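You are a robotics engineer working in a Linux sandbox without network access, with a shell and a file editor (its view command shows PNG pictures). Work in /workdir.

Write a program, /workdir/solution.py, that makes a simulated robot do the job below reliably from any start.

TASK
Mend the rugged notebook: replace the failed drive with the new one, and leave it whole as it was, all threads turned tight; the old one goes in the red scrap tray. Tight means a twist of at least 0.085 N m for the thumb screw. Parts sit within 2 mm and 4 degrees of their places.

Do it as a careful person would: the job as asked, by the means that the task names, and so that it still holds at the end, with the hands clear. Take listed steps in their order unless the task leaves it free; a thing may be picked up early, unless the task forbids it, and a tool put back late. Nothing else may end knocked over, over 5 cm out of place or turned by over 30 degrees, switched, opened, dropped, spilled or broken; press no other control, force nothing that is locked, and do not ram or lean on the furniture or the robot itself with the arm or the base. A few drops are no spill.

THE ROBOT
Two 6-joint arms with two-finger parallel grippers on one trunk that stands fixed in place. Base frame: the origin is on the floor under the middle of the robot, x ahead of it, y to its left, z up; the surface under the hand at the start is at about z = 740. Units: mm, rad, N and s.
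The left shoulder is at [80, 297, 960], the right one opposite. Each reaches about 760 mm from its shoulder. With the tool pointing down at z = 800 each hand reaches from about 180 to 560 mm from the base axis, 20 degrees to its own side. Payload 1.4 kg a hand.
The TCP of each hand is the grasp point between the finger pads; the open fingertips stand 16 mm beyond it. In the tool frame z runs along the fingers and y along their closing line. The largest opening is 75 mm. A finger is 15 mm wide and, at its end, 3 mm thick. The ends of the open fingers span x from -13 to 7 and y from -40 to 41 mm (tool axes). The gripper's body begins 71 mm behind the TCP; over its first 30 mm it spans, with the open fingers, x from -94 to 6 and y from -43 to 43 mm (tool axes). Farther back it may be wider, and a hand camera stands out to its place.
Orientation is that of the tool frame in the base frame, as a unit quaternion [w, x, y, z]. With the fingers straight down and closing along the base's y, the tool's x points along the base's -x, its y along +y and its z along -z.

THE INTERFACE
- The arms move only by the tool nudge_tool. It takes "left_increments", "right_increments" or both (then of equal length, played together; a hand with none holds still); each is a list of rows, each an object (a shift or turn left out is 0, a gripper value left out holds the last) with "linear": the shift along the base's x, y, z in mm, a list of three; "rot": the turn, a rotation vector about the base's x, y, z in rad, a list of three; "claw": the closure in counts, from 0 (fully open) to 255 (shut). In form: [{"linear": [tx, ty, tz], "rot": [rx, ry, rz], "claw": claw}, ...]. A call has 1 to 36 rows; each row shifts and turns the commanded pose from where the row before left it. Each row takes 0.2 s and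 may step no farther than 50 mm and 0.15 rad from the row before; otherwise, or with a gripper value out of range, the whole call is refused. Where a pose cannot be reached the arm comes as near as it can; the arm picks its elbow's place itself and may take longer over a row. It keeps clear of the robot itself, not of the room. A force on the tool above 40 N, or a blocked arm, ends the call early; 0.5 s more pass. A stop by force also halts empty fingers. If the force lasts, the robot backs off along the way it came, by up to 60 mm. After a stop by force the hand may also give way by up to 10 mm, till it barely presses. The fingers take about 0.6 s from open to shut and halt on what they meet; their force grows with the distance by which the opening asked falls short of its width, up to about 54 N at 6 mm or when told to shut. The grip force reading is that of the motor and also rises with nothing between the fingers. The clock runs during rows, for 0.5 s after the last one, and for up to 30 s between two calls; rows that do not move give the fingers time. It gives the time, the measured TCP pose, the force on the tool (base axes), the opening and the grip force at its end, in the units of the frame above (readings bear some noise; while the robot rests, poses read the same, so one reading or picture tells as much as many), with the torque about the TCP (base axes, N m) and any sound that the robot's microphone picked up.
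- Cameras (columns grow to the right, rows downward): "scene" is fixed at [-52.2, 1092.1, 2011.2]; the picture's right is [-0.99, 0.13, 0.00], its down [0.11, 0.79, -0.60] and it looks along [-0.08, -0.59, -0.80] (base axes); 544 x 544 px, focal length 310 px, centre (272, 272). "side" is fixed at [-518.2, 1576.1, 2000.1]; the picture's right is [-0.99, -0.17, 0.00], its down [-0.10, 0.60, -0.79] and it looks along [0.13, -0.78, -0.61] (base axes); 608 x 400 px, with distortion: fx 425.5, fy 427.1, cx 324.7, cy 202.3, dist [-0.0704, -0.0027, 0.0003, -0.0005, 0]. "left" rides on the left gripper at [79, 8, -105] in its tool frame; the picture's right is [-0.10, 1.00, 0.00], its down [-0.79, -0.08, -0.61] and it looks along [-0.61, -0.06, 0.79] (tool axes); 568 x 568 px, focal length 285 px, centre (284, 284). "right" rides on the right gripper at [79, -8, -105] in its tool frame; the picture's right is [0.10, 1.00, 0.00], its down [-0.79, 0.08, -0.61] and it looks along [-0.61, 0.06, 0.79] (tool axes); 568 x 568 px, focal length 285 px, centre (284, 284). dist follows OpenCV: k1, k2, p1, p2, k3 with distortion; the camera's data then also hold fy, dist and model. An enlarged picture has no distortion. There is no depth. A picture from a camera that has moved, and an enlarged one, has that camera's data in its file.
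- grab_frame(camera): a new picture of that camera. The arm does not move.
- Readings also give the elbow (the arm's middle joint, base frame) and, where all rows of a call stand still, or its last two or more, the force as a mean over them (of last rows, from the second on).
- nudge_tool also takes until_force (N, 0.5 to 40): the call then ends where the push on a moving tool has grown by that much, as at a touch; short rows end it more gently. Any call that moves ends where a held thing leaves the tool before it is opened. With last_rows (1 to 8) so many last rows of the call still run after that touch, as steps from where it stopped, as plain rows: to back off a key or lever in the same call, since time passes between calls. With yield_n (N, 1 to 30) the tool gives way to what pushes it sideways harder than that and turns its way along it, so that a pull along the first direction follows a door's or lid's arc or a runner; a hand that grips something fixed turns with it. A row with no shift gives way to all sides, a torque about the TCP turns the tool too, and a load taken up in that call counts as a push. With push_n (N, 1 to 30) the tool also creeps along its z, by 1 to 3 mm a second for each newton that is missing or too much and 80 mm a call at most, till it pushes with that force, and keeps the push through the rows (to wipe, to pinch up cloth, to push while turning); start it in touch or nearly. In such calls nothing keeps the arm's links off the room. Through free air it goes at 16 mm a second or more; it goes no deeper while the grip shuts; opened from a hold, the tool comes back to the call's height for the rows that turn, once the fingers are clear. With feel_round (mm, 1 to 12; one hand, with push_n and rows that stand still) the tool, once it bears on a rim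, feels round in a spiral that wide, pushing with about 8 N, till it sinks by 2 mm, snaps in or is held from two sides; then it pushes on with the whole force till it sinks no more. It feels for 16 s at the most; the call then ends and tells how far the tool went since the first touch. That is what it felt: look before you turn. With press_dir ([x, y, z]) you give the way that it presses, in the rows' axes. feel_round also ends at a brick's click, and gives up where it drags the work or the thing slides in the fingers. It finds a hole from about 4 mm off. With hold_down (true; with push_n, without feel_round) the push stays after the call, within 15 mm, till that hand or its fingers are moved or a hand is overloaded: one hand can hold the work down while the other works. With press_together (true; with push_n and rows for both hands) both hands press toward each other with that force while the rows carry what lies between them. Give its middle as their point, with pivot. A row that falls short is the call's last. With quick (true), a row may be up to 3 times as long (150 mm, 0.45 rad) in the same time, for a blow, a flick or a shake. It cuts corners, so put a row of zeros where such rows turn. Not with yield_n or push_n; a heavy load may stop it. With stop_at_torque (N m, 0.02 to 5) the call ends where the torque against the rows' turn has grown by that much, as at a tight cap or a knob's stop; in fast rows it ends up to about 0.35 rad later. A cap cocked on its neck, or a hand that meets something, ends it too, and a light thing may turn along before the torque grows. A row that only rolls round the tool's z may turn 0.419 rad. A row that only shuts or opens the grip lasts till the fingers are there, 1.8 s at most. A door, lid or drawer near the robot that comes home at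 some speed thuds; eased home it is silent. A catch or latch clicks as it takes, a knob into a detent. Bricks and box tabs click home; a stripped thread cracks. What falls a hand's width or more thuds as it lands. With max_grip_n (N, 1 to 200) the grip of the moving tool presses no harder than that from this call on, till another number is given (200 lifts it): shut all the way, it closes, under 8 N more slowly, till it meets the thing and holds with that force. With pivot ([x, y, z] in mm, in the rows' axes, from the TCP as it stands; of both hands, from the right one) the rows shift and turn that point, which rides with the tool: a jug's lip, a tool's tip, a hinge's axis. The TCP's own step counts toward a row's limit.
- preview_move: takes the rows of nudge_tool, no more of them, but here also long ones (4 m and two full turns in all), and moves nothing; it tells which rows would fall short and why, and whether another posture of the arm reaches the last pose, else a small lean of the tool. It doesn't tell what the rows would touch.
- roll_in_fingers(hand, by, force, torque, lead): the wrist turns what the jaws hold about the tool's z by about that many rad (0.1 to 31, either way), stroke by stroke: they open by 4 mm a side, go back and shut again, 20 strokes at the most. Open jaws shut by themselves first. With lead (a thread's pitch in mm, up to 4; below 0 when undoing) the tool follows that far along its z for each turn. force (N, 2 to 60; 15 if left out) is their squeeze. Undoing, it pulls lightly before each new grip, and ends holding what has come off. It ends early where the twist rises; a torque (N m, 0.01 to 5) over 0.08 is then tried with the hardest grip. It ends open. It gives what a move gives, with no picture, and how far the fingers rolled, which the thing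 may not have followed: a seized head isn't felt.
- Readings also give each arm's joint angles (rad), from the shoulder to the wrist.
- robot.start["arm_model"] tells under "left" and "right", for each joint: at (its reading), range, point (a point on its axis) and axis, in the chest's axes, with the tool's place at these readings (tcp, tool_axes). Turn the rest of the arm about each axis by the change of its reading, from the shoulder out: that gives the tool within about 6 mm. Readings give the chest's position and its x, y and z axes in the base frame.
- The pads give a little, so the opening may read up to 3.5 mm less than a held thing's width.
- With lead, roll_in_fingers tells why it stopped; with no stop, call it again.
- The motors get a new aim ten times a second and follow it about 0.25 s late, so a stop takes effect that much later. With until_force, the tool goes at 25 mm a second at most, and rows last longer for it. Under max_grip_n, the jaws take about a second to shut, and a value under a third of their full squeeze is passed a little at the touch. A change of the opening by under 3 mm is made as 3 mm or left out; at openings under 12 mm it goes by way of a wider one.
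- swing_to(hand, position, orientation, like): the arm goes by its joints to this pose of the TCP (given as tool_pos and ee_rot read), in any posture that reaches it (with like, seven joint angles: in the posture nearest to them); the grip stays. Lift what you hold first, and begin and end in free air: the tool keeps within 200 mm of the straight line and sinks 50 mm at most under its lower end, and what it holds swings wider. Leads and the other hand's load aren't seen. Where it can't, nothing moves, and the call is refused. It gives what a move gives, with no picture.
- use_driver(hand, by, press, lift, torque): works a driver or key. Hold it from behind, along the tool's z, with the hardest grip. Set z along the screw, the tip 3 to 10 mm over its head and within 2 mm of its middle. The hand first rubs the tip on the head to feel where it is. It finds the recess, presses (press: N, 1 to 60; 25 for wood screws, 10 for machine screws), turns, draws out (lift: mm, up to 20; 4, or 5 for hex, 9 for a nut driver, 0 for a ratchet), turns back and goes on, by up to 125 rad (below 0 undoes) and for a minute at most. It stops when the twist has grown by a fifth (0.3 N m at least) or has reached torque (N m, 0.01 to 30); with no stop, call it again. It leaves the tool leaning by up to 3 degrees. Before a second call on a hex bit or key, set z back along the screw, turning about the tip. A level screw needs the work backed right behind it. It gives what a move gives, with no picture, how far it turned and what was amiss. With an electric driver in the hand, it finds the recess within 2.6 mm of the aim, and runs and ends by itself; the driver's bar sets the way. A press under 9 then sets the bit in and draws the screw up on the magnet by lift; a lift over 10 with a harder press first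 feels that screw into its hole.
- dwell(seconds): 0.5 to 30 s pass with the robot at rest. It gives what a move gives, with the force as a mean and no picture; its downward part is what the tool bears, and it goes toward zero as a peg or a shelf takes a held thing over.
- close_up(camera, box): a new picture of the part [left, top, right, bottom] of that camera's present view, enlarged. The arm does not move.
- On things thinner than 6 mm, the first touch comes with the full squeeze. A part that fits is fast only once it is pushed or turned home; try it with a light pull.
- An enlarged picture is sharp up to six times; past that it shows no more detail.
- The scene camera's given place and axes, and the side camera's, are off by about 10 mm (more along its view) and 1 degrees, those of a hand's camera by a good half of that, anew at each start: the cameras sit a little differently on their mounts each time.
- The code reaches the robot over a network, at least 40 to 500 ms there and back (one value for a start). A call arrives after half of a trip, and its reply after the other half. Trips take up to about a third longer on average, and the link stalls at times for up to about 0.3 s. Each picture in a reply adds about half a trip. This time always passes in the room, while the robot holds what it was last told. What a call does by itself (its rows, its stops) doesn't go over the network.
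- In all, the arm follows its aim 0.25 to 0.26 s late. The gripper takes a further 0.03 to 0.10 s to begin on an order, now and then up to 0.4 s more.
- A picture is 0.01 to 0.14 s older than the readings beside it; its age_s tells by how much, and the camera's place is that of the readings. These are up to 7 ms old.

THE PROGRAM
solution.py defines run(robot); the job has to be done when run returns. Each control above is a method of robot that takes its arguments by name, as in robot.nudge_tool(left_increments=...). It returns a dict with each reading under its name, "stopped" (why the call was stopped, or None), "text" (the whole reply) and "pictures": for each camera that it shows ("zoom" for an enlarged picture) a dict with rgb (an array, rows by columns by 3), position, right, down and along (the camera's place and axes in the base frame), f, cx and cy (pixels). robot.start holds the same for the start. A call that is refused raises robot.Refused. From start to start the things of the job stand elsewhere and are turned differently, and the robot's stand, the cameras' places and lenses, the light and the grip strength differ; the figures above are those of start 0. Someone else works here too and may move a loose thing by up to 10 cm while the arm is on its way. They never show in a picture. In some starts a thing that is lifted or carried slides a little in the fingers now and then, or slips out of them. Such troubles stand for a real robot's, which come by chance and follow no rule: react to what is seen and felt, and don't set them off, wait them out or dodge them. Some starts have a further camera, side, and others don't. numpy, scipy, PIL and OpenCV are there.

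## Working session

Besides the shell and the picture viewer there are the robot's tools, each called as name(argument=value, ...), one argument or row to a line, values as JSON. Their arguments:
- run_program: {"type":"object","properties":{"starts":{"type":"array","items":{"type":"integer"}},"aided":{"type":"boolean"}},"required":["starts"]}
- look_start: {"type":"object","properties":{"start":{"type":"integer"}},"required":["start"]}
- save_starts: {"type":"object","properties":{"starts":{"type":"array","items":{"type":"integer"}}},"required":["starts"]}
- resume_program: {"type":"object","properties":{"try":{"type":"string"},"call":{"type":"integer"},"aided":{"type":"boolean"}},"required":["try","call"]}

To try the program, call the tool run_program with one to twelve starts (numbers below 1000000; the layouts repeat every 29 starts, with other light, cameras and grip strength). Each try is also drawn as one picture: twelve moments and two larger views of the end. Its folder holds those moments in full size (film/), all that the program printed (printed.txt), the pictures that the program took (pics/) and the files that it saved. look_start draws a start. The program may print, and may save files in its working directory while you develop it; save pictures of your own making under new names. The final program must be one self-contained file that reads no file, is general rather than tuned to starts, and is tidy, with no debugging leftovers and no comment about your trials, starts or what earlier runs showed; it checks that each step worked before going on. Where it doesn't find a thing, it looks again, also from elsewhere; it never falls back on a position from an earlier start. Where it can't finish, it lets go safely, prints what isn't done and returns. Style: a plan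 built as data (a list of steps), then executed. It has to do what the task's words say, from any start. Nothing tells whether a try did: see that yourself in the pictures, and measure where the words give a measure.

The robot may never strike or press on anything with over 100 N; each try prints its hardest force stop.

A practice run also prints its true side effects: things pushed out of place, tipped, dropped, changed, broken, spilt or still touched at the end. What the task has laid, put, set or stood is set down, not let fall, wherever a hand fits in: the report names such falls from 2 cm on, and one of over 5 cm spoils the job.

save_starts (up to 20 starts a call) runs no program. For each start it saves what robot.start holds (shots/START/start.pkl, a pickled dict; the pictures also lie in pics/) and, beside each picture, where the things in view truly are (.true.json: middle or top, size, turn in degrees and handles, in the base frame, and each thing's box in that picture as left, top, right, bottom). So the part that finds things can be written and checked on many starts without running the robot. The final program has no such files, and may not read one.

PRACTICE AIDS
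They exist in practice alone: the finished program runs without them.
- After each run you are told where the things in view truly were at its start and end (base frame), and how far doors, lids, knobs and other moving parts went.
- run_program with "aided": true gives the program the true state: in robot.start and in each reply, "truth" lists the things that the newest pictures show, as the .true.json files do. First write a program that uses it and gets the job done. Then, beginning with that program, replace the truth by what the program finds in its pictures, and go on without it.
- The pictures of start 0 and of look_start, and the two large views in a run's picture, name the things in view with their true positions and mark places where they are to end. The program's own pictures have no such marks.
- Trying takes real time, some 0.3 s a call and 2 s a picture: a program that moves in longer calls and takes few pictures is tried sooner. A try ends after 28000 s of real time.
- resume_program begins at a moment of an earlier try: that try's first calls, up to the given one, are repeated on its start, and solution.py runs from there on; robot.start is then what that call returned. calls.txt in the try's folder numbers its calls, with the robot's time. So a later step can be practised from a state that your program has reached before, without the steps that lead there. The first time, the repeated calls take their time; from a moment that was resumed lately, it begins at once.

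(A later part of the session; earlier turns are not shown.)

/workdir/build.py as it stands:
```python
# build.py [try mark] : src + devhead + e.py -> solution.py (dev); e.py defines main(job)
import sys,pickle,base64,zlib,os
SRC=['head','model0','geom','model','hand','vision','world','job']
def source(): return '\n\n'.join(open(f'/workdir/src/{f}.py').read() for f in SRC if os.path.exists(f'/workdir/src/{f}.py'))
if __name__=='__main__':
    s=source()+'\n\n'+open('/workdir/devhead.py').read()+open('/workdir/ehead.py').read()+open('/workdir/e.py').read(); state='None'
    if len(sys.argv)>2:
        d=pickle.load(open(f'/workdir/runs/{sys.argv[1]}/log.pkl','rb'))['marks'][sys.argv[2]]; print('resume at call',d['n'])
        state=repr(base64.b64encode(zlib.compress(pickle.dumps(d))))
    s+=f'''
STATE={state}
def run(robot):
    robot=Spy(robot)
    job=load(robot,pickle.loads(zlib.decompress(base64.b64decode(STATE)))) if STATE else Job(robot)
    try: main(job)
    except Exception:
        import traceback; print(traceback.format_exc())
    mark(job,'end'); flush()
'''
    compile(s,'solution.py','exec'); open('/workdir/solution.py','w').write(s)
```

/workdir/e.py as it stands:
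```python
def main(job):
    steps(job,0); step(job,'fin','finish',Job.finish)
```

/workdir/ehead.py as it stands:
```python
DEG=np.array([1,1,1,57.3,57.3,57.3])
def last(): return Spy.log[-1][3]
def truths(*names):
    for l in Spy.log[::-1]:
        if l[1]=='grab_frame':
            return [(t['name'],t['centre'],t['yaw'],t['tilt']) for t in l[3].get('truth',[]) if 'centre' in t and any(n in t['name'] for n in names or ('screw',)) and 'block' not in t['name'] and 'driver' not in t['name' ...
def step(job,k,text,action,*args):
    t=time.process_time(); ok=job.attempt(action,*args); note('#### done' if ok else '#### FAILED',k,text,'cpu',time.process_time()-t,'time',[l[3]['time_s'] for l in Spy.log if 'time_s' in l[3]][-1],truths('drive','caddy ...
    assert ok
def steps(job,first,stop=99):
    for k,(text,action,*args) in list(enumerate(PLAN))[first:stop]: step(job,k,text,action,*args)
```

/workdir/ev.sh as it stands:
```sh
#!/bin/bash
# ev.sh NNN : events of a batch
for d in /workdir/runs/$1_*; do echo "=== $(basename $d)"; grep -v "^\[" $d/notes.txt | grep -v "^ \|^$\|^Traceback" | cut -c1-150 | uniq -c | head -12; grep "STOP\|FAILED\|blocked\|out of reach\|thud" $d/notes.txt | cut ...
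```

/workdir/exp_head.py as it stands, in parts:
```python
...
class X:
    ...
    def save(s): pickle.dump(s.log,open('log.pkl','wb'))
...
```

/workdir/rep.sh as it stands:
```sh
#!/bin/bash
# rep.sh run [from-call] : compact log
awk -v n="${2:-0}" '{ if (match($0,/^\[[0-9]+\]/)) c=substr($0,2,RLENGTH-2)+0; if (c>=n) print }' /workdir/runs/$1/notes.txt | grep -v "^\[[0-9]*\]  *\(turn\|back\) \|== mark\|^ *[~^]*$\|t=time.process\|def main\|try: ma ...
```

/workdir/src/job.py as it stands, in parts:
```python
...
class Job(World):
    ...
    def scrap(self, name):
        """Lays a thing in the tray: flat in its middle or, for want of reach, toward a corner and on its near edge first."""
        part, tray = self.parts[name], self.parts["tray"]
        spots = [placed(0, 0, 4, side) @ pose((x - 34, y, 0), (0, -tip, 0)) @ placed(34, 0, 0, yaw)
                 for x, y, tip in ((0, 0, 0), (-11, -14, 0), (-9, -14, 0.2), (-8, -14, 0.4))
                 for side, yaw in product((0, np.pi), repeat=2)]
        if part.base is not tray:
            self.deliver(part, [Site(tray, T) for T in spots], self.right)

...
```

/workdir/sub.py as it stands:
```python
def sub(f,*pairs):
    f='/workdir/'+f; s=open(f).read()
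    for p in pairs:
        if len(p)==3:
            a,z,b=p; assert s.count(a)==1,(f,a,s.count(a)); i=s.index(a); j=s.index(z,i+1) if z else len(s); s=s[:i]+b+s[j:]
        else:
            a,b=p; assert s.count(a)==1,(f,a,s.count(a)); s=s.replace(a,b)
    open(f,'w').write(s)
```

```bash
cd /workdir && python - <<'E'
from sub import sub
sub('src/job.py',("((0, 0, 0), (-11, -14, 0), (-9, -14, 0.2), (-8, -14, 0.4))","((0, 0, 0), *((7 * tip - 11, -15, tip) for tip in (0, 0.2, 0.4, 0.48, 0.56)))"))
E
./rep.sh 041_start4 40 170 | head -48; echo ...; grep -n -B14 -A12 "see the right screw" runs/041_start4/notes.txt | cut -c1-200
```

```text
[40] look nb:0.67 cover:0.89 block:0.91 right screw:0.68
[42]   holding [-2.04 -2.94 -7.96 -1.25  0.7  -0.01] [-0.57 -0.8  19.05]
[43] STOP stopped in row 12 (left hand): the held thing left the tool; the commanded pose is now the measured one
[43] EXTRA heard:pop
stopped in row 12 (left hand): the held thing left the tool; the commanded pose is now the measured one
[52] guess battery 1 [468.23 214.86 770.86] -0.01 nb:0.78 cover:0.99 battery:0.95 block:0.97 right screw:1.00 [ 2.05 -0.44  2.58  0.37 -3.25 -0.03]
[52] guess battery 0.78 [481.95 210.12 750.  ] 0.00 nb:0.78 cover:0.99 battery:0.65 block:0.97 right screw:1.00 [-6.28  3.46 19.85 -1.36 -7.01 -1.45]
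[52] guess battery 0.78 [481.95 205.46 750.  ] -3.14 nb:0.79 cover:0.99 battery:0.35 block:0.97 right screw:1.00 [-4.13  7.96 17.84 -1.77 -8.76 -1.61]
[52] guess battery 0.34 [486.61 210.12 750.  ] 2.72 nb:0.71 cover:1.00 battery:0.54 block:0.97 right screw:1.00 [ -0.4    1.55  -0.08 -22.89   0.4    9.38]
[52] guess battery 0.33 [486.61 228.75 750.  ] -0.42 nb:0.69 cover:1.00 battery:0.43 block:0.97 right screw:1.00 [ -0.27   1.13   0.91 -22.6   -0.06   9.52]
[52] guess battery 0.80 [463.32 214.78 778.  ] 0.00 nb:0.78 cover:0.99 battery:0.96 block:0.97 right screw:1.00 [ 5.29 -0.43 -3.07  2.07 -2.22  0.39]
[52] guess battery 0.79 [463.32 214.78 778.  ] -3.14 nb:0.79 cover:0.99 battery:0.71 block:0.97 right screw:1.00 [ 5.26 -0.41 -2.96  2.17 -2.29  0.44]
[52] guess battery 0.34 [454.   177.52 778.  ] 2.72 nb:0.73 cover:1.00 battery:0.13 block:0.98 right screw:1.00 [  6.02  -3.73   8.87 -20.75   4.34  11.05]
[52] guess battery 0.34 [463.32 219.44 778.  ] -0.42 nb:0.71 cover:0.99 battery:0.45 block:0.97 right screw:1.00 [  1.43  -8.97   1.18 -18.2    2.38  13.13]
[54] sites 123
[54] route battery left 51.60 0.25 bench [483.16 418.2    0.  ] 1.56
[56] look nb:0.90 cover:0.88 battery:0.75 block:1.00 right screw:0.83
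[58] look nb:0.88 cover:0.84 battery:0.81 block:0.66 right screw:0.90
[60]   align 0.36 [ 0.23 -0.14 -0.79 -0.1   0.46  0.05]
[61] look nb:0.77 cover:0.84 battery:0.78 block:0.64 right screw:0.90
[61]   align 0.63 [ 0.5  -0.3  -0.78 -0.11  0.49  0.05]
[62]    short [-2.5   0.1  -2.16] [ 0.68 -0.21  0.74]
[63]   at grip [ 0.73 -0.64  0.5  -0.07 -0.13 -0.06] [-4.16  0.67  0.45]
[65]   shut 51.50 [ 0.07 -0.57  0.28 -0.07 -0.02 -0.06]
[66] look nb:0.83 cover:0.84 battery:0.88 block:0.75 right screw:0.79
[70] look nb:0.62 cover:0.88 block:0.90 right screw:0.71
[72]   holding [-1.68 -3.64 -7.5  -0.93  0.75 -0.25] [-0.62 -1.01 18.9 ]
[73]   pulled [-4.88  0.57 53.8   0.31  1.48 -0.01] [-0.14 -0.19 -4.87]
[77] STOP stopped in row 12 (left hand): the held thing left the tool; the commanded pose is now the measured one
stopped in row 12 (left hand): the held thing left the tool; the commanded pose is now the measured one
[83] guess battery 1 [469.63 214.6  775.69] -0.01 nb:0.62 cover:0.90 battery:0.09 block:0.94 left screw:0.98 [-19.02   4.56  -9.4    0.61 -14.88   0.39]
[83] guess battery 0.79 [495.75 329.31 750.  ] 0.73 nb:0.71 cover:0.89 battery:0.54 block:0.94 left screw:0.98 [-4.18  5.48 12.88 12.26 -6.48  4.75]
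[83] guess battery 0.78 [505.07 320.   750.  ] -2.41 nb:0.71 cover:0.89 battery:0.16 block:0.94 left screw:0.98 [ 0.54  2.05 10.06 11.28 -7.04  4.2 ]
[83] guess battery 0.51 [491.09 333.97 750.  ] -2.09 nb:0.69 cover:0.90 battery:0.43 block:0.94 left screw:0.98 [ 0.12  4.08  7.16 16.17  2.78 -8.83]
[83] guess battery 0.41 [509.72 310.68 750.  ] 0.42 nb:0.67 cover:0.90 battery:0.07 block:0.94 left screw:0.98 [ 2.76 -2.75  0.55 -0.52 -0.38 -0.05]
[83] guess battery 0.82 [481.78 320.   778.  ] 0.73 nb:0.76 cover:0.98 battery:0.41 block:0.94 left screw:0.98 [-6.4   1.29  9.7   2.58 -0.65  3.5 ]
[83] guess battery 0.81 [481.78 320.   778.  ] -2.41 nb:0.77 cover:0.98 battery:0.37 block:0.94 left screw:0.98 [-5.25  0.96  9.03  3.21 -0.78  3.6 ]
[83] guess battery 0.41 [472.46 329.31 778.  ] 1.15 nb:0.75 cover:0.90 battery:0.39 block:0.94 left screw:0.98 [  7.03  -6.3    4.22   8.17   7.42 -15.88]
[83] guess battery 0.39 [472.46 329.31 778.  ] -1.99 nb:0.77 cover:0.90 battery:0.29 block:0.94 left screw:0.98 [  6.1   -4.72   3.48  11.18  10.47 -13.89]
[85] guess battery 1 [469.63 214.6  775.69] -0.01 nb:0.65 cover:0.95 battery:0.07 block:0.81 left screw:1.00 [-12.5    3.01  -4.94   3.59 -10.94   0.36]
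[85] guess battery 0.76 [486.43 329.31 750.  ] 0.84 nb:0.77 cover:0.95 battery:0.48 block:0.78 left screw:1.00 [-9.15 -0.78 27.92  8.67 -4.13 -2.11]
[85] guess battery 0.76 [486.43 324.65 750.  ] -2.41 nb:0.77 cover:0.98 battery:0.38 block:0.78 left screw:1.00 [  3.49  -1.02  20.23   7.58 -10.14   2.12]
[85] guess battery 0.50 [495.75 315.34 750.  ] 0.52 nb:0.75 cover:0.98 battery:0.17 block:0.80 left screw:1.00 [ -3.94   7.57  16.46  -1.8  -12.31  10.58]
[85] guess battery 0.38 [509.72 310.68 750.  ] 1.15 nb:0.73 cover:0.95 battery:0.11 block:0.78 left screw:1.00 [11.39 -5.98  4.48  7.3   8.96  1.05]
[85] guess battery 0.81 [477.12 320.   778.  ] 0.84 nb:0.77 cover:0.98 battery:0.66 block:0.78 left screw:1.00 [-4.53  0.07 13.74  3.22  1.07 -1.67]
[85] guess battery 0.80 [477.12 320.   778.  ] -2.30 nb:0.78 cover:0.98 battery:0.62 block:0.78 left screw:1.00 [-4.6   0.16 13.75  3.34  1.11 -1.66]
[85] guess battery 0.38 [463.15 333.97 778.  ] 1.15 nb:0.78 cover:0.95 battery:0.51 block:0.80 left screw:1.00 [ 10.    -9.36  11.49   5.78   5.09 -18.11]
[85] guess battery 0.38 [481.78 310.68 778.  ] 0.42 nb:0.76 cover:0.98 battery:0.36 block:0.80 left screw:1.00 [  0.49   8.62   7.07  -9.79 -12.59  14.41]
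...
245-[279]      back [ 0.36  0.29 -1.84]
246-[280]   turn 5.00 22 12.80 -0.05 [-0.45  0.7  -6.06]
247-[281]      back [ 0.51 -0.49  2.15]
248-[282]   turn 5.00 22 12.50 -0.01 [-0.33  0.29 -0.89]
249-[283]      back [-0.42  0.69 -1.01]
250-[286] look notebook:0.88 cover:0.90 block:0.72 left screw:0.89 right screw:0.65
251-[288] look notebook:0.66 cover:0.71 right screw:0.78
252-[288]   screw [  0.1    0.05   4.25  -0.12  -0.74 -17.18] [('thumb screw', [509.0, -10.0, 756.0], 70.0, 0), ('thumb screw', [611.0, 127.0, 791.0], 110.0, 0)]
253-[288] #### done 5 undo the cover's right screw cpu 3.77 time 736.90 [('service cover', [561.0, 215.0, 789.0], -90.0, 0), ('drive', [376.0, -40.0, 750.0], 77.0, 0), ('clip-in battery', [475.0, 488.
254-[288] == mark 5
255-[288] route right screw left 12.80 0.45 block [ 0.  0. 16.] 2.49
256-[290] look notebook:0.40 cover:0.85 right screw:1.00
257-[292] look notebook:0.49 cover:0.25 right screw:0.52
258-[292]   without notebook:0.48 right screw:0.11
259:I don't see the right screw where it should be
260-[292] == mark trouble292
261-[294] guess notebook 0.51 [545.38 215.14 740.  ] 0.00 notebook:0.71 cover:1.00 battery:0.43 block:0.79 left screw:0.99 right screw:1.00 [-4.66  0.27 -0.04  0.   -0.02 -0.18]
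262-[294] guess notebook 0.34 [570.38 255.14 740.  ] 1.57 notebook:0.09 cover:0.15 battery:0.99 block:0.78 left screw:0.99 [ 0.17 -7.99 -0.01  0.    0.01 -0.24]
263-[294] guess notebook 0.33 [505.38 215.14 740.  ] -3.14 notebook:0.13 cover:0.08 battery:0.50 block:0.78 left screw:0.99 right screw:0.04 [ 5.13  0.75  0.01 -0.    0.01 -0.86]
264-[294] guess notebook 0.32 [565.38 195.14 740.  ] -0.31 notebook:0.06 cover:0.16 battery:0.55 block:0.79 left screw:0.99 [ 0.33  1.57  0.01 -0.   -0.   -0.96]
265-[295] look notebook:0.71 cover:1.00 battery:0.46 block:0.75 left screw:0.99 right screw:1.00
266-[295] route right screw left 12.80 0.45 block [ 0.  0. 16.] 2.49
267-[297] look notebook:0.27 cover:0.94 right screw:1.00
268-[297]   without cover:0.94 right screw:1.00
269-[299] look notebook:0.67 cover:0.84 right screw:0.70
270-[300]   align 0.74 [-0.61 -0.   -1.62  0.16  0.31  0.03]
271-[301]   at grip [-0.31  0.8   0.44  0.14 -0.05  0.07] [-6.07  2.02  0.7 ]
```

```bash
cd /workdir && OMP_NUM_THREADS=1 timeout 300 python plantest.py 1,2,3 4 && python build.py
```

```text
4 1 19s 2.1 battery:l52/0.25>be[-68,204] cover:l12/0.25>be[-64,324] old dri:l5/0.25>be[-172,-136] old dri:r22/0.55>tr new dri:l5/0.25>no 
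4 2 24s 1.9 battery:l52/0.25>be[-68,204] cover:l12/0.25>be[-64,324] old dri:l5/0.25>be[-172,-136] old dri:r22/0.55>tr new dri:l5/0.00>no 
4 3 21s 2.2 battery:l52/0.25>be[-68,204] cover:l12/0.25>be[-64,324] old dri:l5/0.25>be[-172,-136] old dri:r22/0.72>tr new dri:l5/0.25>no 
```

run_program(
  starts=[4,20,8,0],
  aided=true,
)

```text
start 4: the program ran to its end; ended at 2722 s after 1201 calls; force stops 0; side effects: none; picture: runs/043_start4/film.png
truly, at the start (base frame, mm): service cover middle [561.0, 215.0, 789.0], turned -90.0 degrees; drive middle [376.0, -40.0, 750.0], turned 77.0 degrees; clip-in battery middle [473.0, 215.0, 782.0], turned -90.0 degrees; red scrap tray top [732.0, -58.0, 744.0], turned -87.0 degrees; screw block middle [510.0, -50.0, 748.0], turned -90.0 degrees; steel thumb nut middle [381.0, -315.0, 757.0], turned 90.0 degrees; white precision screwdriver middle [380.0, 745.0, 747.0], turned -178.0 degrees; cooler clip middle [429.0, -315.0, 762.0], turned -90.0 degrees; blue precision screwdriver middle [422.0, 745.0, 747.0], turned 4.0 degrees; steel thumb nut middle [381.0, -361.0, 757.0], turned 90.0 degrees; rugged notebook middle [535.0, 215.0, 771.0], turned -90.0 degrees; cooler clip middle [429.0, -360.0, 762.0], turned -90.0 degrees; red precision screwdriver middle [472.0, 745.0, 747.0], turned 4.0 degrees; parts block middle [405.0, -385.0, 746.0], turned -90.0 degrees
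truly, at the end (base frame, mm): service cover middle [560.0, 215.0, 789.0], turned -90.0 degrees; drive middle [560.0, 155.0, 771.0], turned -90.0 degrees; clip-in battery middle [472.0, 215.0, 782.0], turned -90.0 degrees; thumb screw middle [610.0, 127.0, 786.0], turned 51.0 degrees; failed drive middle [716.0, -76.0, 754.0], turned -86.0 degrees; red scrap tray top [731.0, -58.0, 744.0], turned -86.0 degrees; steel thumb nut middle [381.0, -407.0, 757.0], turned 90.0 degrees; steel thumb nut middle [381.0, -453.0, 757.0], turned 90.0 degrees; steel thumb nut middle [381.0, -361.0, 757.0], turned 90.0 degrees; beeper middle [429.0, -405.0, 754.0], turned -90.0 degrees; cooler clip middle [429.0, -360.0, 762.0], turned -90.0 degrees; parts block middle [405.0, -385.0, 746.0], turned -90.0 degrees; steel thumb nut middle [381.0, -315.0, 757.0], turned 90.0 degrees; cooler clip middle [429.0, -315.0, 762.0], turned -90.0 degrees; processor pad middle [400.0, -535.0, 746.0], turned -90.0 degrees; finned cooler middle [390.0, -650.0, 758.0], turned -86.0 degrees
the new drive doesn't go into its seat
the new drive doesn't go into its seat
the new drive doesn't go into its seat
the new drive doesn't go into its seat

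start 20: the program ran to its end; ended at 2237 s after 926 calls; force stops 0; side effects: none; picture: runs/043_start20/film.png
truly, at the start (base frame, mm): service cover middle [511.0, 115.0, 789.0], turned -90.0 degrees; drive middle [352.0, -198.0, 750.0], turned 106.0 degrees; clip-in battery middle [423.0, 115.0, 782.0], turned -90.0 degrees; thumb screw middle [561.0, 203.0, 786.0], turned -90.0 degrees; thumb screw middle [561.0, 27.0, 786.0], turned -90.0 degrees; red scrap tray top [624.0, -175.0, 744.0], turned -76.0 degrees; screw block middle [460.0, -150.0, 748.0], turned -90.0 degrees; white precision screwdriver middle [330.0, 645.0, 747.0], turned -178.0 degrees; blue precision screwdriver middle [372.0, 645.0, 747.0], turned 4.0 degrees; steel thumb nut middle [331.0, -415.0, 757.0], turned 90.0 degrees; cooler clip middle [379.0, -415.0, 762.0], turned -90.0 degrees; red precision screwdriver middle [422.0, 645.0, 747.0], turned 4.0 degrees; rugged notebook middle [485.0, 115.0, 771.0], turned -90.0 degrees; yellow precision screwdriver middle [471.0, 645.0, 747.0], turned 2.0 degrees; steel thumb nut middle [331.0, -461.0, 757.0], turned 90.0 degrees; cooler clip middle [379.0, -460.0, 762.0], turned -90.0 degrees
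truly, at the end (base frame, mm): service cover middle [511.0, 115.0, 789.0], turned -90.0 degrees; drive middle [511.0, 55.0, 771.0], turned -90.0 degrees; clip-in battery middle [423.0, 115.0, 782.0], turned -90.0 degrees; thumb screw middle [561.0, 27.0, 786.0], turned -176.0 degrees; failed drive middle [619.0, -174.0, 754.0], turned -76.0 degrees; red scrap tray top [624.0, -175.0, 744.0], turned -76.0 degrees; steel thumb nut middle [331.0, -415.0, 757.0], turned 90.0 degrees; cooler clip middle [379.0, -415.0, 762.0], turned -90.0 degrees; steel thumb nut middle [331.0, -461.0, 757.0], turned 90.0 degrees; cooler clip middle [379.0, -460.0, 762.0], turned -90.0 degrees; steel thumb nut middle [331.0, -507.0, 757.0], turned 90.0 degrees; parts block middle [355.0, -485.0, 746.0], turned -90.0 degrees; beeper middle [379.0, -505.0, 754.0], turned -90.0 degrees; steel thumb nut middle [331.0, -553.0, 757.0], turned 90.0 degrees; white precision screwdriver middle [330.0, 645.0, 747.0], turned -178.0 degrees; blue precision screwdriver middle [372.0, 645.0, 747.0], turned 4.0 degrees

start 8: the program ran to its end; ended at 2099 s after 823 calls; force stops 1, the hardest at 40 N; side effects: none; picture: runs/043_start8/film.png
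truly, at the start (base frame, mm): service cover middle [461.0, 165.0, 789.0], turned -90.0 degrees; drive middle [288.0, -136.0, 750.0], turned -50.0 degrees; clip-in battery middle [373.0, 165.0, 782.0], turned -90.0 degrees; thumb screw middle [511.0, 253.0, 786.0], turned -90.0 degrees; thumb screw middle [511.0, 77.0, 786.0], turned -90.0 degrees; red scrap tray top [505.0, -156.0, 744.0], turned -87.0 degrees; screw block middle [410.0, -100.0, 748.0], turned -90.0 degrees; white precision screwdriver middle [280.0, 695.0, 747.0], turned -178.0 degrees; blue precision screwdriver middle [322.0, 695.0, 747.0], turned 4.0 degrees; red precision screwdriver middle [372.0, 695.0, 747.0], turned 4.0 degrees; red scrap tray middle [505.0, -156.0, 752.0], turned -87.0 degrees; yellow precision screwdriver middle [421.0, 695.0, 747.0], turned 2.0 degrees; rugged notebook middle [435.0, 165.0, 771.0], turned -90.0 degrees; steel thumb nut middle [281.0, -365.0, 757.0], turned 90.0 degrees; cooler clip middle [329.0, -365.0, 762.0], turned -90.0 degrees; cooler clip middle [329.0, -410.0, 762.0], turned -90.0 degrees
truly, at the end (base frame, mm): service cover middle [460.0, 166.0, 789.0], turned -90.0 degrees; drive middle [460.0, 105.0, 771.0], turned -90.0 degrees; clip-in battery middle [372.0, 165.0, 782.0], turned -90.0 degrees; thumb screw middle [511.0, 77.0, 786.0], turned -149.0 degrees; failed drive middle [490.0, -171.0, 754.0], turned -87.0 degrees; red scrap tray top [505.0, -156.0, 744.0], turned -87.0 degrees; cooler clip middle [329.0, -410.0, 762.0], turned -90.0 degrees; cooler clip middle [329.0, -365.0, 762.0], turned -90.0 degrees; beeper middle [329.0, -455.0, 754.0], turned -90.0 degrees; steel thumb nut middle [281.0, -411.0, 757.0], turned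 90.0 degrees; steel thumb nut middle [281.0, -457.0, 757.0], turned 90.0 degrees; steel thumb nut middle [281.0, -365.0, 757.0], turned 90.0 degrees; parts block middle [305.0, -435.0, 746.0], turned -90.0 degrees; steel thumb nut middle [281.0, -503.0, 757.0], turned 90.0 degrees; mainboard middle [485.0, -445.0, 769.0], turned -90.0 degrees; processor pad middle [300.0, -585.0, 746.0], turned -90.0 degrees
I don't see the notebook where it should be
I don't see the battery where it should be
 on the tool passed its limit at 40 N (the readings are from after the stop); the commanded pose is now the measured one

start 0: the program ran to its end; ended at 2232 s after 789 calls; force stops 0; side effects: none; picture: runs/043_start0/film.png
truly, at the start (base frame, mm): service cover middle [561.0, 215.0, 789.0], turned -90.0 degrees; drive middle [396.0, -91.0, 750.0], turned -44.0 degrees; clip-in battery middle [473.0, 215.0, 782.0], turned -90.0 degrees; thumb screw middle [611.0, 303.0, 786.0], turned -90.0 degrees; thumb screw middle [611.0, 127.0, 786.0], turned -90.0 degrees; red scrap tray top [639.0, -67.0, 744.0], turned -78.0 degrees; screw block middle [510.0, -50.0, 748.0], turned -90.0 degrees; steel thumb nut middle [381.0, -315.0, 757.0], turned 90.0 degrees; rugged notebook middle [535.0, 215.0, 771.0], turned -90.0 degrees; cooler clip middle [429.0, -315.0, 762.0], turned -90.0 degrees; steel thumb nut middle [381.0, -361.0, 757.0], turned 90.0 degrees; cooler clip middle [429.0, -360.0, 762.0], turned -90.0 degrees; parts block middle [405.0, -385.0, 746.0], turned -90.0 degrees; steel thumb nut middle [381.0, -407.0, 757.0], turned 90.0 degrees; beeper middle [429.0, -405.0, 754.0], turned -90.0 degrees; red scrap tray middle [639.0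, -67.0, 752.0], turned -78.0 degrees
truly, at the end (base frame, mm): service cover middle [561.0, 216.0, 789.0], turned -90.0 degrees; drive middle [561.0, 155.0, 771.0], turned -90.0 degrees; clip-in battery middle [466.0, 427.0, 754.0], turned 0.0 degrees; thumb screw middle [611.0, 303.0, 786.0], turned 134.0 degrees; thumb screw middle [509.0, -49.0, 756.0], turned 177.0 degrees; failed drive middle [638.0, -66.0, 754.0], turned -77.0 degrees; red scrap tray top [639.0, -67.0, 744.0], turned -78.0 degrees; screw block middle [509.0, -49.0, 748.0], turned -90.0 degrees; steel thumb nut middle [381.0, -315.0, 757.0], turned 90.0 degrees; cooler clip middle [429.0, -315.0, 762.0], turned -90.0 degrees; red scrap tray middle [639.0, -67.0, 752.0], turned -78.0 degrees; rugged notebook middle [535.0, 215.0, 771.0], turned -90.0 degrees; steel thumb nut middle [381.0, -361.0, 757.0], turned 90.0 degrees; cooler clip middle [429.0, -360.0, 762.0], turned -90.0 degrees; white precision screwdriver middle [380.0, 745.0, 747.0], turned -178.0 degrees; blue precision screwdriver middle [422.0, 745.0, 747.0], turned 4.0 degrees
I don't see the right screw where it should be
I don't see the right screw where it should be
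I find no way for the right screw
I find no way for the right screw
I find no way for the right screw
      ~~~~^^^^^^^^^^^^^^^^^^^^^^^^^
  File "solution.py", line 1564, in step
    assert ok
           ^^
AssertionError
```

```bash
cd /workdir; ./ev.sh 043; echo; grep -n -B8 -A26 -m1 "see the right screw" runs/043_start0/notes.txt | cut -c1-190
```

```text
=== 043_start0
      2 I don't see the right screw where it should be
      3 I find no way for the right screw
      1 AssertionError
[789] #### FAILED 19 fit the cover's right screw and tighten it cpu 36.41 time 2231.10 [('service cover', [561.0, 216.0, 789.0], -90.0, 0), ('drive', 
[754] #### done 18 fit the cover's left screw and tighten it cpu 13.61 time 2132.40 [('ser
=== 043_start20
[926] #### done fin finish cpu 0.07 time 2237.20 [('service cover', [511.0, 115.0, 789.0],
=== 043_start4
      4 the new drive doesn't go into its seat
[1201] #### done fin finish cpu 0.08 time 2722.10 [('service cover', [560.0, 215.0, 789.0]
=== 043_start8
      1 I don't see the notebook where it should be
      1 I don't see the battery where it should be
      1 stopped in row 3 (left hand): the force on the tool passed its limit at 40 N (the readings are from after the stop); the commanded pose is now the mea
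[817] STOP stopped in row 3 (left hand): the force on the tool passed its limit at 40 N (the readings are from after the stop); the commanded pose is 
[823] #### done fin finish cpu 0.07 time 2099.00 [('steel caddy', [460.0, 120.0, 771.0], -

576-[754]   screw [ 0.04 -0.03 -0.01  0.53 -0.66  0.33] [('thumb screw', [611.0, 303.0, 786.0], 134.0, 0), ('thumb screw', [509.0, -49.0, 756.0], 177.0, 0)]
577-[754] #### done 18 fit the cover's left screw and tighten it cpu 13.61 time 2132.40 [('service cover', [561.0, 216.0, 789.0], -90.0, 0), ('drive', [561.0, 155.0, 771.0], -90.0, 0), ('cli
578-[754] == mark 18
579-[754] route right screw left 12.80 0.45 notebook [ 76.  -88.   50.8] -0.31
580-[756] look old drive:0.95 tray:0.37 block:0.60 right screw:0.85
581-[756]   without old drive:0.95 block:0.60 right screw:0.85
582-[758] look old drive:0.90 tray:0.38 block:0.39 right screw:0.52
583-[758]   without old drive:0.92 right screw:0.37
584:I don't see the right screw where it should be
585-[758] == mark trouble758
586-[764] guess right screw 0.54 [414.06  88.78 755.  ] -3.04 notebook:0.78 cover:0.99 old drive:0.95 tray:0.62 block:0.82 right screw:0.20 [-1.23 -8.61  1.05  1.39 -0.07 -0.16]
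587-[764] guess right screw 0.54 [414.06  88.78 755.  ] -1.47 notebook:0.78 cover:0.99 old drive:0.95 tray:0.62 block:0.82 right screw:0.22 [ -1.67 -13.06   2.95   2.08  -0.55  -0.2 ]
588-[764] guess right screw 0.54 [414.06  88.78 755.  ] 1.68 notebook:0.78 cover:0.99 old drive:0.95 tray:0.62 block:0.82 right screw:0.23 [ -1.82 -12.9    3.03   2.35  -0.1   -0.14]
589-[764] guess right screw 0.54 [414.06  88.78 755.  ] 0.10 notebook:0.78 cover:0.99 old drive:0.95 tray:0.62 block:0.82 right screw:0.29 [ -1.87 -12.9    3.1    2.4   -0.07  -0.15]
590-[764] guess right screw 0.53 [418.96  88.08 740.  ] -3.04 notebook:0.78 cover:0.99 old drive:0.95 tray:0.62 block:0.82 [-1.06 -1.62 -0.97 -0.23  0.19 -0.14]
591-[764] guess right screw 0.53 [418.96  88.08 740.  ] -1.47 notebook:0.78 cover:0.99 old drive:0.95 tray:0.62 block:0.82 [-1.06 -1.62 -0.97 -0.23  0.19 -0.14]
592-[764] guess right screw 0.53 [418.96  88.08 740.  ] 0.10 notebook:0.78 cover:0.99 old drive:0.95 tray:0.62 block:0.82 [-1.06 -1.62 -0.97 -0.23  0.19 -0.14]
593-[764] guess right screw 0.53 [418.96  88.08 740.  ] 1.68 notebook:0.78 cover:0.99 old drive:0.95 tray:0.62 block:0.82 [-1.06 -1.62 -0.97 -0.23  0.19 -0.14]
594-[766] guess right screw 0.54 [516.96   8.28 755.  ] -1.57 notebook:0.98 cover:0.99 old drive:0.92 tray:0.27 block:0.71 right screw:0.57 [-2.48 -3.73 -0.85 -0.05 -0.26 -0.1 ]
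595-[766] guess right screw 0.54 [516.96   8.28 755.  ] 1.57 notebook:0.98 cover:0.99 old drive:0.92 tray:0.27 block:0.71 right screw:0.59 [-2.45 -3.74 -0.99 -0.19 -0.18 -0.15]
596-[766] guess right screw 0.54 [516.96   8.28 755.  ] -3.14 notebook:0.98 cover:0.99 old drive:0.92 tray:0.27 block:0.71 right screw:0.56 [-2.4  -3.71 -0.97 -0.13 -0.22 -0.16]
597-[766] guess right screw 0.54 [516.96   8.28 755.  ] 0.00 notebook:0.98 cover:0.99 old drive:0.92 tray:0.27 block:0.71 right screw:0.59 [-2.56 -3.73 -0.76  0.   -0.3  -0.02]
598-[766] guess right screw 0.52 [524.66   4.08 740.  ] -3.14 notebook:0.98 cover:0.99 old drive:0.92 tray:0.27 block:0.71 [-0.96 -2.28 -0.18 -0.28  0.1  -0.14]
599-[766] guess right screw 0.52 [524.66   4.08 740.  ] -1.57 notebook:0.98 cover:0.99 old drive:0.92 tray:0.27 block:0.71 [-0.96 -2.28 -0.18 -0.28  0.1  -0.14]
600-[766] guess right screw 0.52 [524.66   4.08 740.  ] 0.00 notebook:0.98 cover:0.99 old drive:0.92 tray:0.27 block:0.71 [-0.96 -2.28 -0.18 -0.28  0.1  -0.14]
601-[766] guess right screw 0.52 [524.66   4.08 740.  ] 1.57 notebook:0.98 cover:0.99 old drive:0.92 tray:0.27 block:0.71 [-0.96 -2.28 -0.18 -0.28  0.1  -0.14]
602-[766] route right screw left 12.80 0.45 notebook [ 76.  -88.   50.8] -0.31
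603-[768] look notebook:0.86 cover:1.00 old drive:0.85 tray:0.15 block:0.85 right screw:0.12
604-[768]   loosened notebook:0.86 cover:1.00 old drive:0.85 tray:0.12 block:0.84 right screw:0.23
605-[768]   without notebook:0.86 cover:1.00 old drive:0.83 block:0.82
606-I don't see the right screw where it should be
607-[768] == mark trouble768
608-[770] guess right screw 0.49 [516.64   5.82 755.  ] -3.04 notebook:0.74 cover:0.99 old drive:0.90 tray:0.46 block:0.74 right screw:0.59 [-1.99 -1.18 -1.49 -0.03 -0.23  0.  ]
609-[770] guess right screw 0.49 [516.64   5.82 755.  ] -1.47 notebook:0.74 cover:0.99 old drive:0.90 tray:0.46 block:0.74 right screw:0.56 [-2.04 -1.06 -1.21  0.   -0.2   0.07]
610-[770] guess right screw 0.49 [516.64   5.82 755.  ] 1.68 notebook:0.74 cover:0.99 old drive:0.90 tray:0.46 block:0.74 right screw:0.57 [-2.05 -1.09 -1.29 -0.03 -0.17  0.02]
```

```bash
cd /workdir && cat show.py crop.py; python show.py 043_start0 756 758
```

```text
# show.py run n1 n2 ... : overlays after fitting
exec(open("/workdir/dev.py").read())
run=sys.argv[1]; L=runlog(run); ims=[]
for n in map(int,sys.argv[2:]):
    job,hand,v=getview(run,abs(n),L)
    if n>0: print(n,_f(job.fit(hand,v)))
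    im=overlay(job,hand,v,2,None if n>0 else [])[200:]; k=min(1,1700/1136/min(len(sys.argv)-2,3)); ims.append(cv2.resize(im,None,fx=k,fy=k,interpolation=cv2.INTER_AREA))
while len(ims)>3 and len(ims)%3: ims.append(ims[0]*0)
save(np.vstack([np.hstack(ims[i:i+3]) for i in range(0,len(ims),3)]))
# crop.py run n... : enlarged crops round the fingertips, with the believed edges (as left by the run's fit)
exec(open("/workdir/dev.py").read())
run=sys.argv[1]; L=runlog(run); ims=[]
for n in map(int,sys.argv[2:]):
    job,hand,v=getview(run,abs(n),L); v.hidden0=v.hidden.copy()
    if n>0: job.fit(hand,v)
    sets=[(e,inv(hand.mount)@job.relative(p,hand)[0]) for p,e in job.outline(hand,v).items()] if n>0 else []
    v.hidden[:]=0
    im=overlay(job,hand,v,6,sets)[::-1,::-1]; c=(v.pixels(apply(inv(hand.mount),(0,0,22)))*6).astype(int)
    im=np.ascontiguousarray(im[c[1]-210:c[1]+210,c[0]-210:c[0]+210][::-1,::-1]); cv2.putText(im,str(n),(5,20),0,.7,(255,0,255),2); ims.append(im)
while len(ims)%4: ims.append(ims[0]*0)
save(np.vstack([np.hstack(ims[i:i+4]) for i in range(0,len(ims),4)]))
756 old drive:0.96 tray:0.36 block:0.60 right screw:0.85
758 old drive:0.90 tray:0.38 block:0.38 right screw:0.52
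```

View /tmp/a.png

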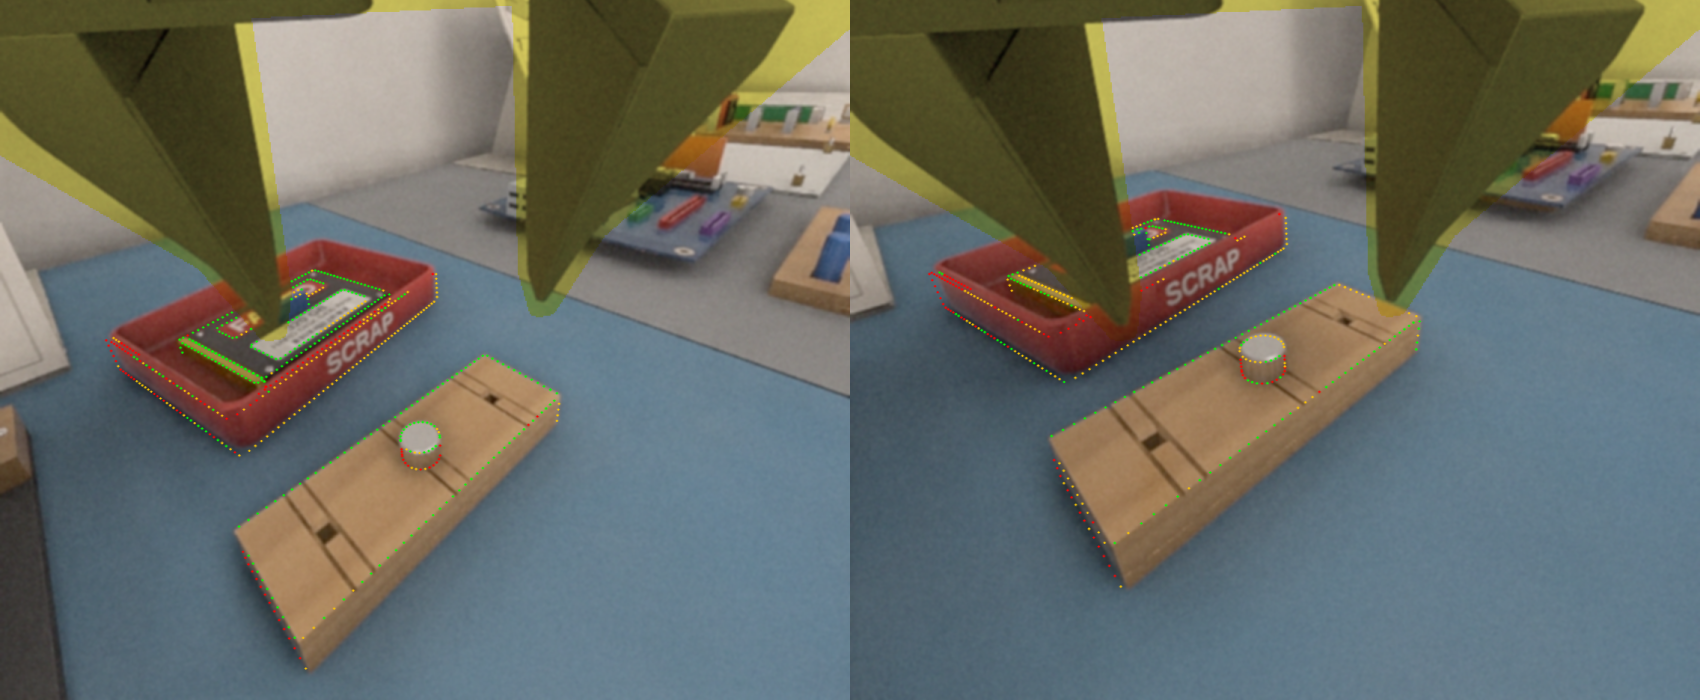

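```bash
cd /workdir && grep -B7 -A3 "see the\|passed its limit" runs/043_start8/notes.txt | cut -c1-170; echo; grep -A42 "route new drive" runs/043_start4/notes.txt | cut -c1-150
```

```text
[621] look notebook:1.00 old drive:0.91 tray:0.02 block:0.89 left screw:0.47
[621]   without notebook:1.00 old drive:0.91 block:0.89 left screw:0.47
[623]   shut 12.80 [ 1.78  0.12 -0.15 -0.28 -0.21  0.12]
[623]   in hand [ 1.17  0.   -0.44]
[626] look notebook:0.37 cover:0.98 battery:0.49
[626]   loosened notebook:0.49 cover:0.95 battery:0.38
[626]   without cover:0.99 battery:0.72
I don't see the notebook where it should be
[626] == mark trouble626
[628] guess notebook 0.56 [428.27 167.72 740.  ] 0.00 notebook:0.61 cover:0.99 battery:0.87 old drive:0.99 tray:0.24 block:0.49 right screw:0.23 [-5.06 -0.2   0.03  0.01 
[628] guess notebook 0.32 [388.27 162.72 740.  ] -3.14 notebook:0.06 cover:0.07 battery:0.87 old drive:0.99 tray:0.26 block:0.50 right screw:0.23 [12.63  4.77  0.06 -0.01
--
[785] #### done 19 fit the cover's right screw and tighten it cpu 16.59 time 2020.80 [('steel caddy', [460.0, 120.0, 771.0], -90.0, 0), ('service cover', [460.0, 166.0, 7
[785] == mark 19
[785] route battery left 51.60 0.25 notebook [-72.1   0.   28. ] 0.00
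[787] look notebook:0.77 cover:0.97 battery:0.91
[789] look notebook:0.75 cover:0.91 battery:0.01
[789]   loosened notebook:0.85 cover:0.91 battery:0.11
[789]   without notebook:0.74 cover:0.91
I don't see the battery where it should be
[789] == mark trouble789
[795] guess battery 0.84 [446.32 366.07 740.  ] 1.57 notebook:0.84 cover:1.00 battery:0.74 tray:0.31 right screw:1.00 [ 5.59 -2.33 -0.01 -0.    0.01 -0.41]
[795] guess battery 0.77 [450.97 366.07 740.  ] -1.57 notebook:0.83 cover:1.00 battery:0.72 tray:0.31 right screw:1.00 [ 0.96 -2.23 -0.01 -0.    0.   -0.33]
--
[809] look notebook:0.89 cover:0.97 battery:0.92 right screw:0.75
[811]   align 0.68 [-0.28  0.13 -0.52  0.65 -0.42  0.1 ]
[813] look notebook:0.88 cover:0.94 battery:0.83 right screw:0.76
[813]   offset [ 0.1  -0.   12.94 -0.05  0.22 -0.35] 13.14
[815] look notebook:0.81 cover:0.94 battery:0.80 right screw:0.83
[815]   offset [ 0.25 -0.22  5.02  0.04 -0.07 -0.26] 5.15
[816]   pressed 16 [-1.38 -0.11  2.05  0.02  0.36 -0.21] [-0.06  0.29 14.72] 
[817] STOP stopped in row 3 (left hand): the force on the tool passed its limit at 40 N (the readings are from after the stop); the commanded pose is now the mea
[817] EXTRA heard:snap
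stopped in row 3 (left hand): the force on the tool passed its limit at 40 N (the readings are from after the stop); the commanded pose is now the measured one
[817] == mark trouble817
[822] look notebook:0.89 cover:0.96 battery:0.79 block:1.00 right screw:0.89
[822]   offset [ 0.28 -0.26  0.07 -0.03  0.   -0.14] 0.13

[519] route new drive left 5.20 0.00 notebook [ 26. -60.  21.] 0.00
[522] look new drive:0.87 block:0.57 left screw:0.86 right screw:0.76 inner screw:0.72
[524] look new drive:0.71 block:0.59
[525]   align 0.63 [ 0.48  0.21 -1.26  0.33 -0.5  -0.01]
[526]   at grip [ 0.2   0.1   0.46 -0.15  0.14  0.07] [ 1.95 -2.3   4.55]
[528]   shut 4.20 [ 0.3  -0.    0.57 -0.11  0.17  0.07]
[529] look new drive:0.57 block:0.49
[533] look notebook:0.52 new drive:0.48
[535] look notebook:0.54 new drive:0.57
[540]   align 0.54 [ 0.08  0.11 -2.12 -0.3   0.03  0.02]
[542] look notebook:0.48 new drive:0.51
[542]   offset [ 1.41 -0.55  5.62 -0.02 -0.44 -0.12] 5.90
[544] look notebook:0.53 new drive:0.49
[544]   align 0.56 [-0.06  0.35 -1.76 -0.06  0.04  0.1 ]
[546] look notebook:0.51 new drive:0.53
[546]   offset [ 1.32 -0.93  5.3  -0.15 -0.4  -0.07] 5.67
[548] look notebook:0.50 new drive:0.52
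[556]   align 1.83 [-1.6   0.39 -0.14 -0.01  0.38  0.04]
[558] look notebook:0.50 new drive:0.51
[558]   offset [ 2.03 -0.68  5.7  -0.13 -0.47 -0.04] 6.09
[560] look notebook:0.49 new drive:0.60
[565]   align 0.60 [-0.16  0.03 -2.26 -0.12  0.07  0.03]
[566] look notebook:0.49 new drive:0.50
[566]   align 0.57 [-0.08 -0.05 -2.2  -0.13  0.04  0.05]
[568] look notebook:0.48 new drive:0.55
[568]   offset [-0.52 -0.48  5.26  0.   -0.01 -0.05] 5.26
[570] look notebook:0.51 new drive:0.60
[572]   align 0.69 [-0.4  -0.45  1.07 -0.14 -0.13 -0.1 ]
[573] look notebook:0.50 new drive:0.52
[581]   align 0.82 [-0.56  0.22 -0.6   0.27  0.34 -0.  ]
[582] look notebook:0.46 new drive:0.53
[590]   align 1.67 [ 1.34 -0.36  1.79  0.04 -0.49  0.  ]
[591] look notebook:0.53 new drive:0.54
[594]   align 0.58 [ 0.38 -0.21 -1.02 -0.   -0.2   0.01]
[596] look notebook:0.52 new drive:0.51
[596]   offset [ 1.42 -0.49  5.52 -0.09 -0.41 -0.03] 5.84
[598] look notebook:0.46 new drive:0.52
[599]   align 0.58 [-0.49 -0.2  -0.4  -0.04  0.06 -0.01]
[601] look notebook:0.51 new drive:0.56
[601]   offset [ 0.23 -0.5   4.78 -0.07 -0.03  0.  ] 4.86
[603] look notebook:0.44 new drive:0.56
[603]   offset [ 0.28 -0.33  3.92  0.16 -0.28  0.02] 4.23
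the new drive doesn't go into its seat
```

```bash
cd /workdir && python show.py 043_start4 533 568 603 && cp /tmp/a.png /tmp/a1.png && python show.py 043_start8 626 787 789 && python -c "
from PIL import Image; import numpy as np
Image.fromarray(np.vstack([np.array(Image.open(f)) for f in ('/tmp/a1.png','/tmp/a.png')])).save('/tmp/a.png')"; cat scr.py | head -20; python scr.py 043_start4 529 780 drive | grep -v failed | cut -c1-150 | awk 'NR%2' | head -60
```

```text
533 notebook:0.52 new drive:0.51
568 notebook:0.48 new drive:0.55
603 notebook:0.44 new drive:0.56
626 notebook:0.37 cover:0.98 battery:0.49
787 notebook:0.77 cover:0.97 battery:0.91
789 notebook:0.74 cover:0.91 battery:0.01
import pickle,sys
L=pickle.load(open(f'/workdir/runs/{sys.argv[1]}/log.pkl','rb')); a,b=int(sys.argv[2]),int(sys.argv[3]); names=sys.argv[4:] or ['thumb screw','cover','caddy']
for n,k,kw,r in L['log']:
    if a<=n<=b and k=='grab_frame':
        print(n,kw['camera'][0],[(t['name'][-5:],*map(int,t['centre']),int(t['yaw']),t['tilt']) for t in r.get('truth',[]) if 'centre' in t and any(x in t['name'] for x in names)])
529 l [('drive', 377, -40, 750, 77, 0), ('drive', 716, -76, 754, -86, 0)]
535 l [('drive', 562, 157, 785, -90, 0), ('drive', 716, -76, 754, -86, 0)]
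544 l [('drive', 561, 157, 782, -90, 0), ('drive', 716, -76, 754, -86, 0)]
548 l [('drive', 561, 157, 781, -90, 1), ('drive', 716, -76, 754, -86, 0)]
560 l [('drive', 563, 157, 783, -90, 1), ('drive', 716, -76, 754, -86, 0)]
568 l [('drive', 560, 157, 777, -90, 0), ('drive', 716, -76, 754, -86, 0)]
573 l [('drive', 561, 158, 780, -90, 0), ('drive', 716, -76, 754, -86, 0)]
591 l [('drive', 559, 157, 779, -90, 0), ('drive', 716, -76, 754, -86, 0)]
598 l [('drive', 560, 157, 780, -90, 0), ('drive', 716, -76, 754, -86, 0)]
603 l [('drive', 561, 157, 776, -90, 1), ('drive', 716, -76, 754, -86, 0)]
607 l [('drive', 560, 159, 781, -90, 0), ('drive', 716, -76, 754, -86, 0)]
613 l [('drive', 560, 157, 778, -90, 0), ('drive', 716, -76, 754, -86, 0)]
620 l [('drive', 562, 157, 776, -90, 1), ('drive', 716, -76, 754, -86, 0)]
627 l [('drive', 560, 158, 781, -90, 0), ('drive', 716, -76, 754, -86, 0)]
631 l [('drive', 559, 157, 778, -90, 0), ('drive', 716, -76, 754, -86, 0)]
638 l [('drive', 559, 157, 781, -90, 0), ('drive', 716, -76, 754, -86, 0)]
644 l [('drive', 559, 158, 781, -90, 0), ('drive', 716, -76, 754, -86, 0)]
654 l [('drive', 562, 157, 777, -90, 1), ('drive', 716, -76, 754, -86, 0)]
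658 l [('drive', 562, 157, 784, -90, 1), ('drive', 716, -76, 754, -86, 0)]
667 l [('drive', 561, 157, 776, -90, 1), ('drive', 716, -76, 754, -86, 0)]
671 l [('drive', 561, 158, 780, -90, 1), ('drive', 716, -76, 754, -86, 0)]
675 l [('drive', 560, 158, 778, -90, 1), ('drive', 716, -76, 754, -86, 0)]
684 l [('drive', 560, 157, 776, -90, 1), ('drive', 716, -76, 754, -86, 0)]
693 l [('drive', 561, 157, 776, -90, 1), ('drive', 716, -76, 754, -86, 0)]
699 l [('drive', 560, 157, 780, -90, 1), ('drive', 716, -76, 754, -86, 0)]
703 l [('drive', 562, 157, 776, -90, 1), ('drive', 716, -76, 754, -86, 0)]
708 l [('drive', 562, 157, 776, -90, 1), ('drive', 716, -76, 754, -86, 0)]
712 l [('drive', 560, 157, 805, -90, 1), ('drive', 716, -76, 754, -86, 0)]
717 l [('drive', 561, 157, 780, -90, 0), ('drive', 716, -76, 754, -86, 0)]
721 l [('drive', 561, 157, 781, -90, 1), ('drive', 716, -76, 754, -86, 0)]
725 l [('drive', 560, 157, 777, -90, 1), ('drive', 716, -76, 754, -86, 0)]
729 l [('drive', 562, 157, 776, -90, 1), ('drive', 716, -76, 754, -86, 0)]
734 l [('drive', 560, 158, 782, -90, 0), ('drive', 716, -76, 754, -86, 0)]
739 l [('drive', 561, 157, 784, -90, 1), ('drive', 716, -76, 754, -86, 0)]
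745 l [('drive', 560, 157, 782, -90, 0), ('drive', 716, -76, 754, -86, 0)]
750 l [('drive', 562, 157, 776, -90, 1), ('drive', 716, -76, 754, -86, 0)]
754 l [('drive', 561, 157, 784, -90, 0), ('drive', 716, -76, 754, -86, 0)]
759 l [('drive', 562, 157, 776, -90, 1), ('drive', 716, -76, 754, -86, 0)]
765 l [('drive', 562, 157, 776, -90, 1), ('drive', 716, -76, 754, -86, 0)]
770 l [('drive', 561, 157, 776, -90, 1), ('drive', 716, -76, 754, -86, 0)]
774 l [('drive', 563, 158, 783, -90, 1), ('drive', 716, -76, 754, -86, 0)]
779 l [('drive', 560, 158, 779, -90, 1), ('drive', 716, -76, 754, -86, 0)]
```

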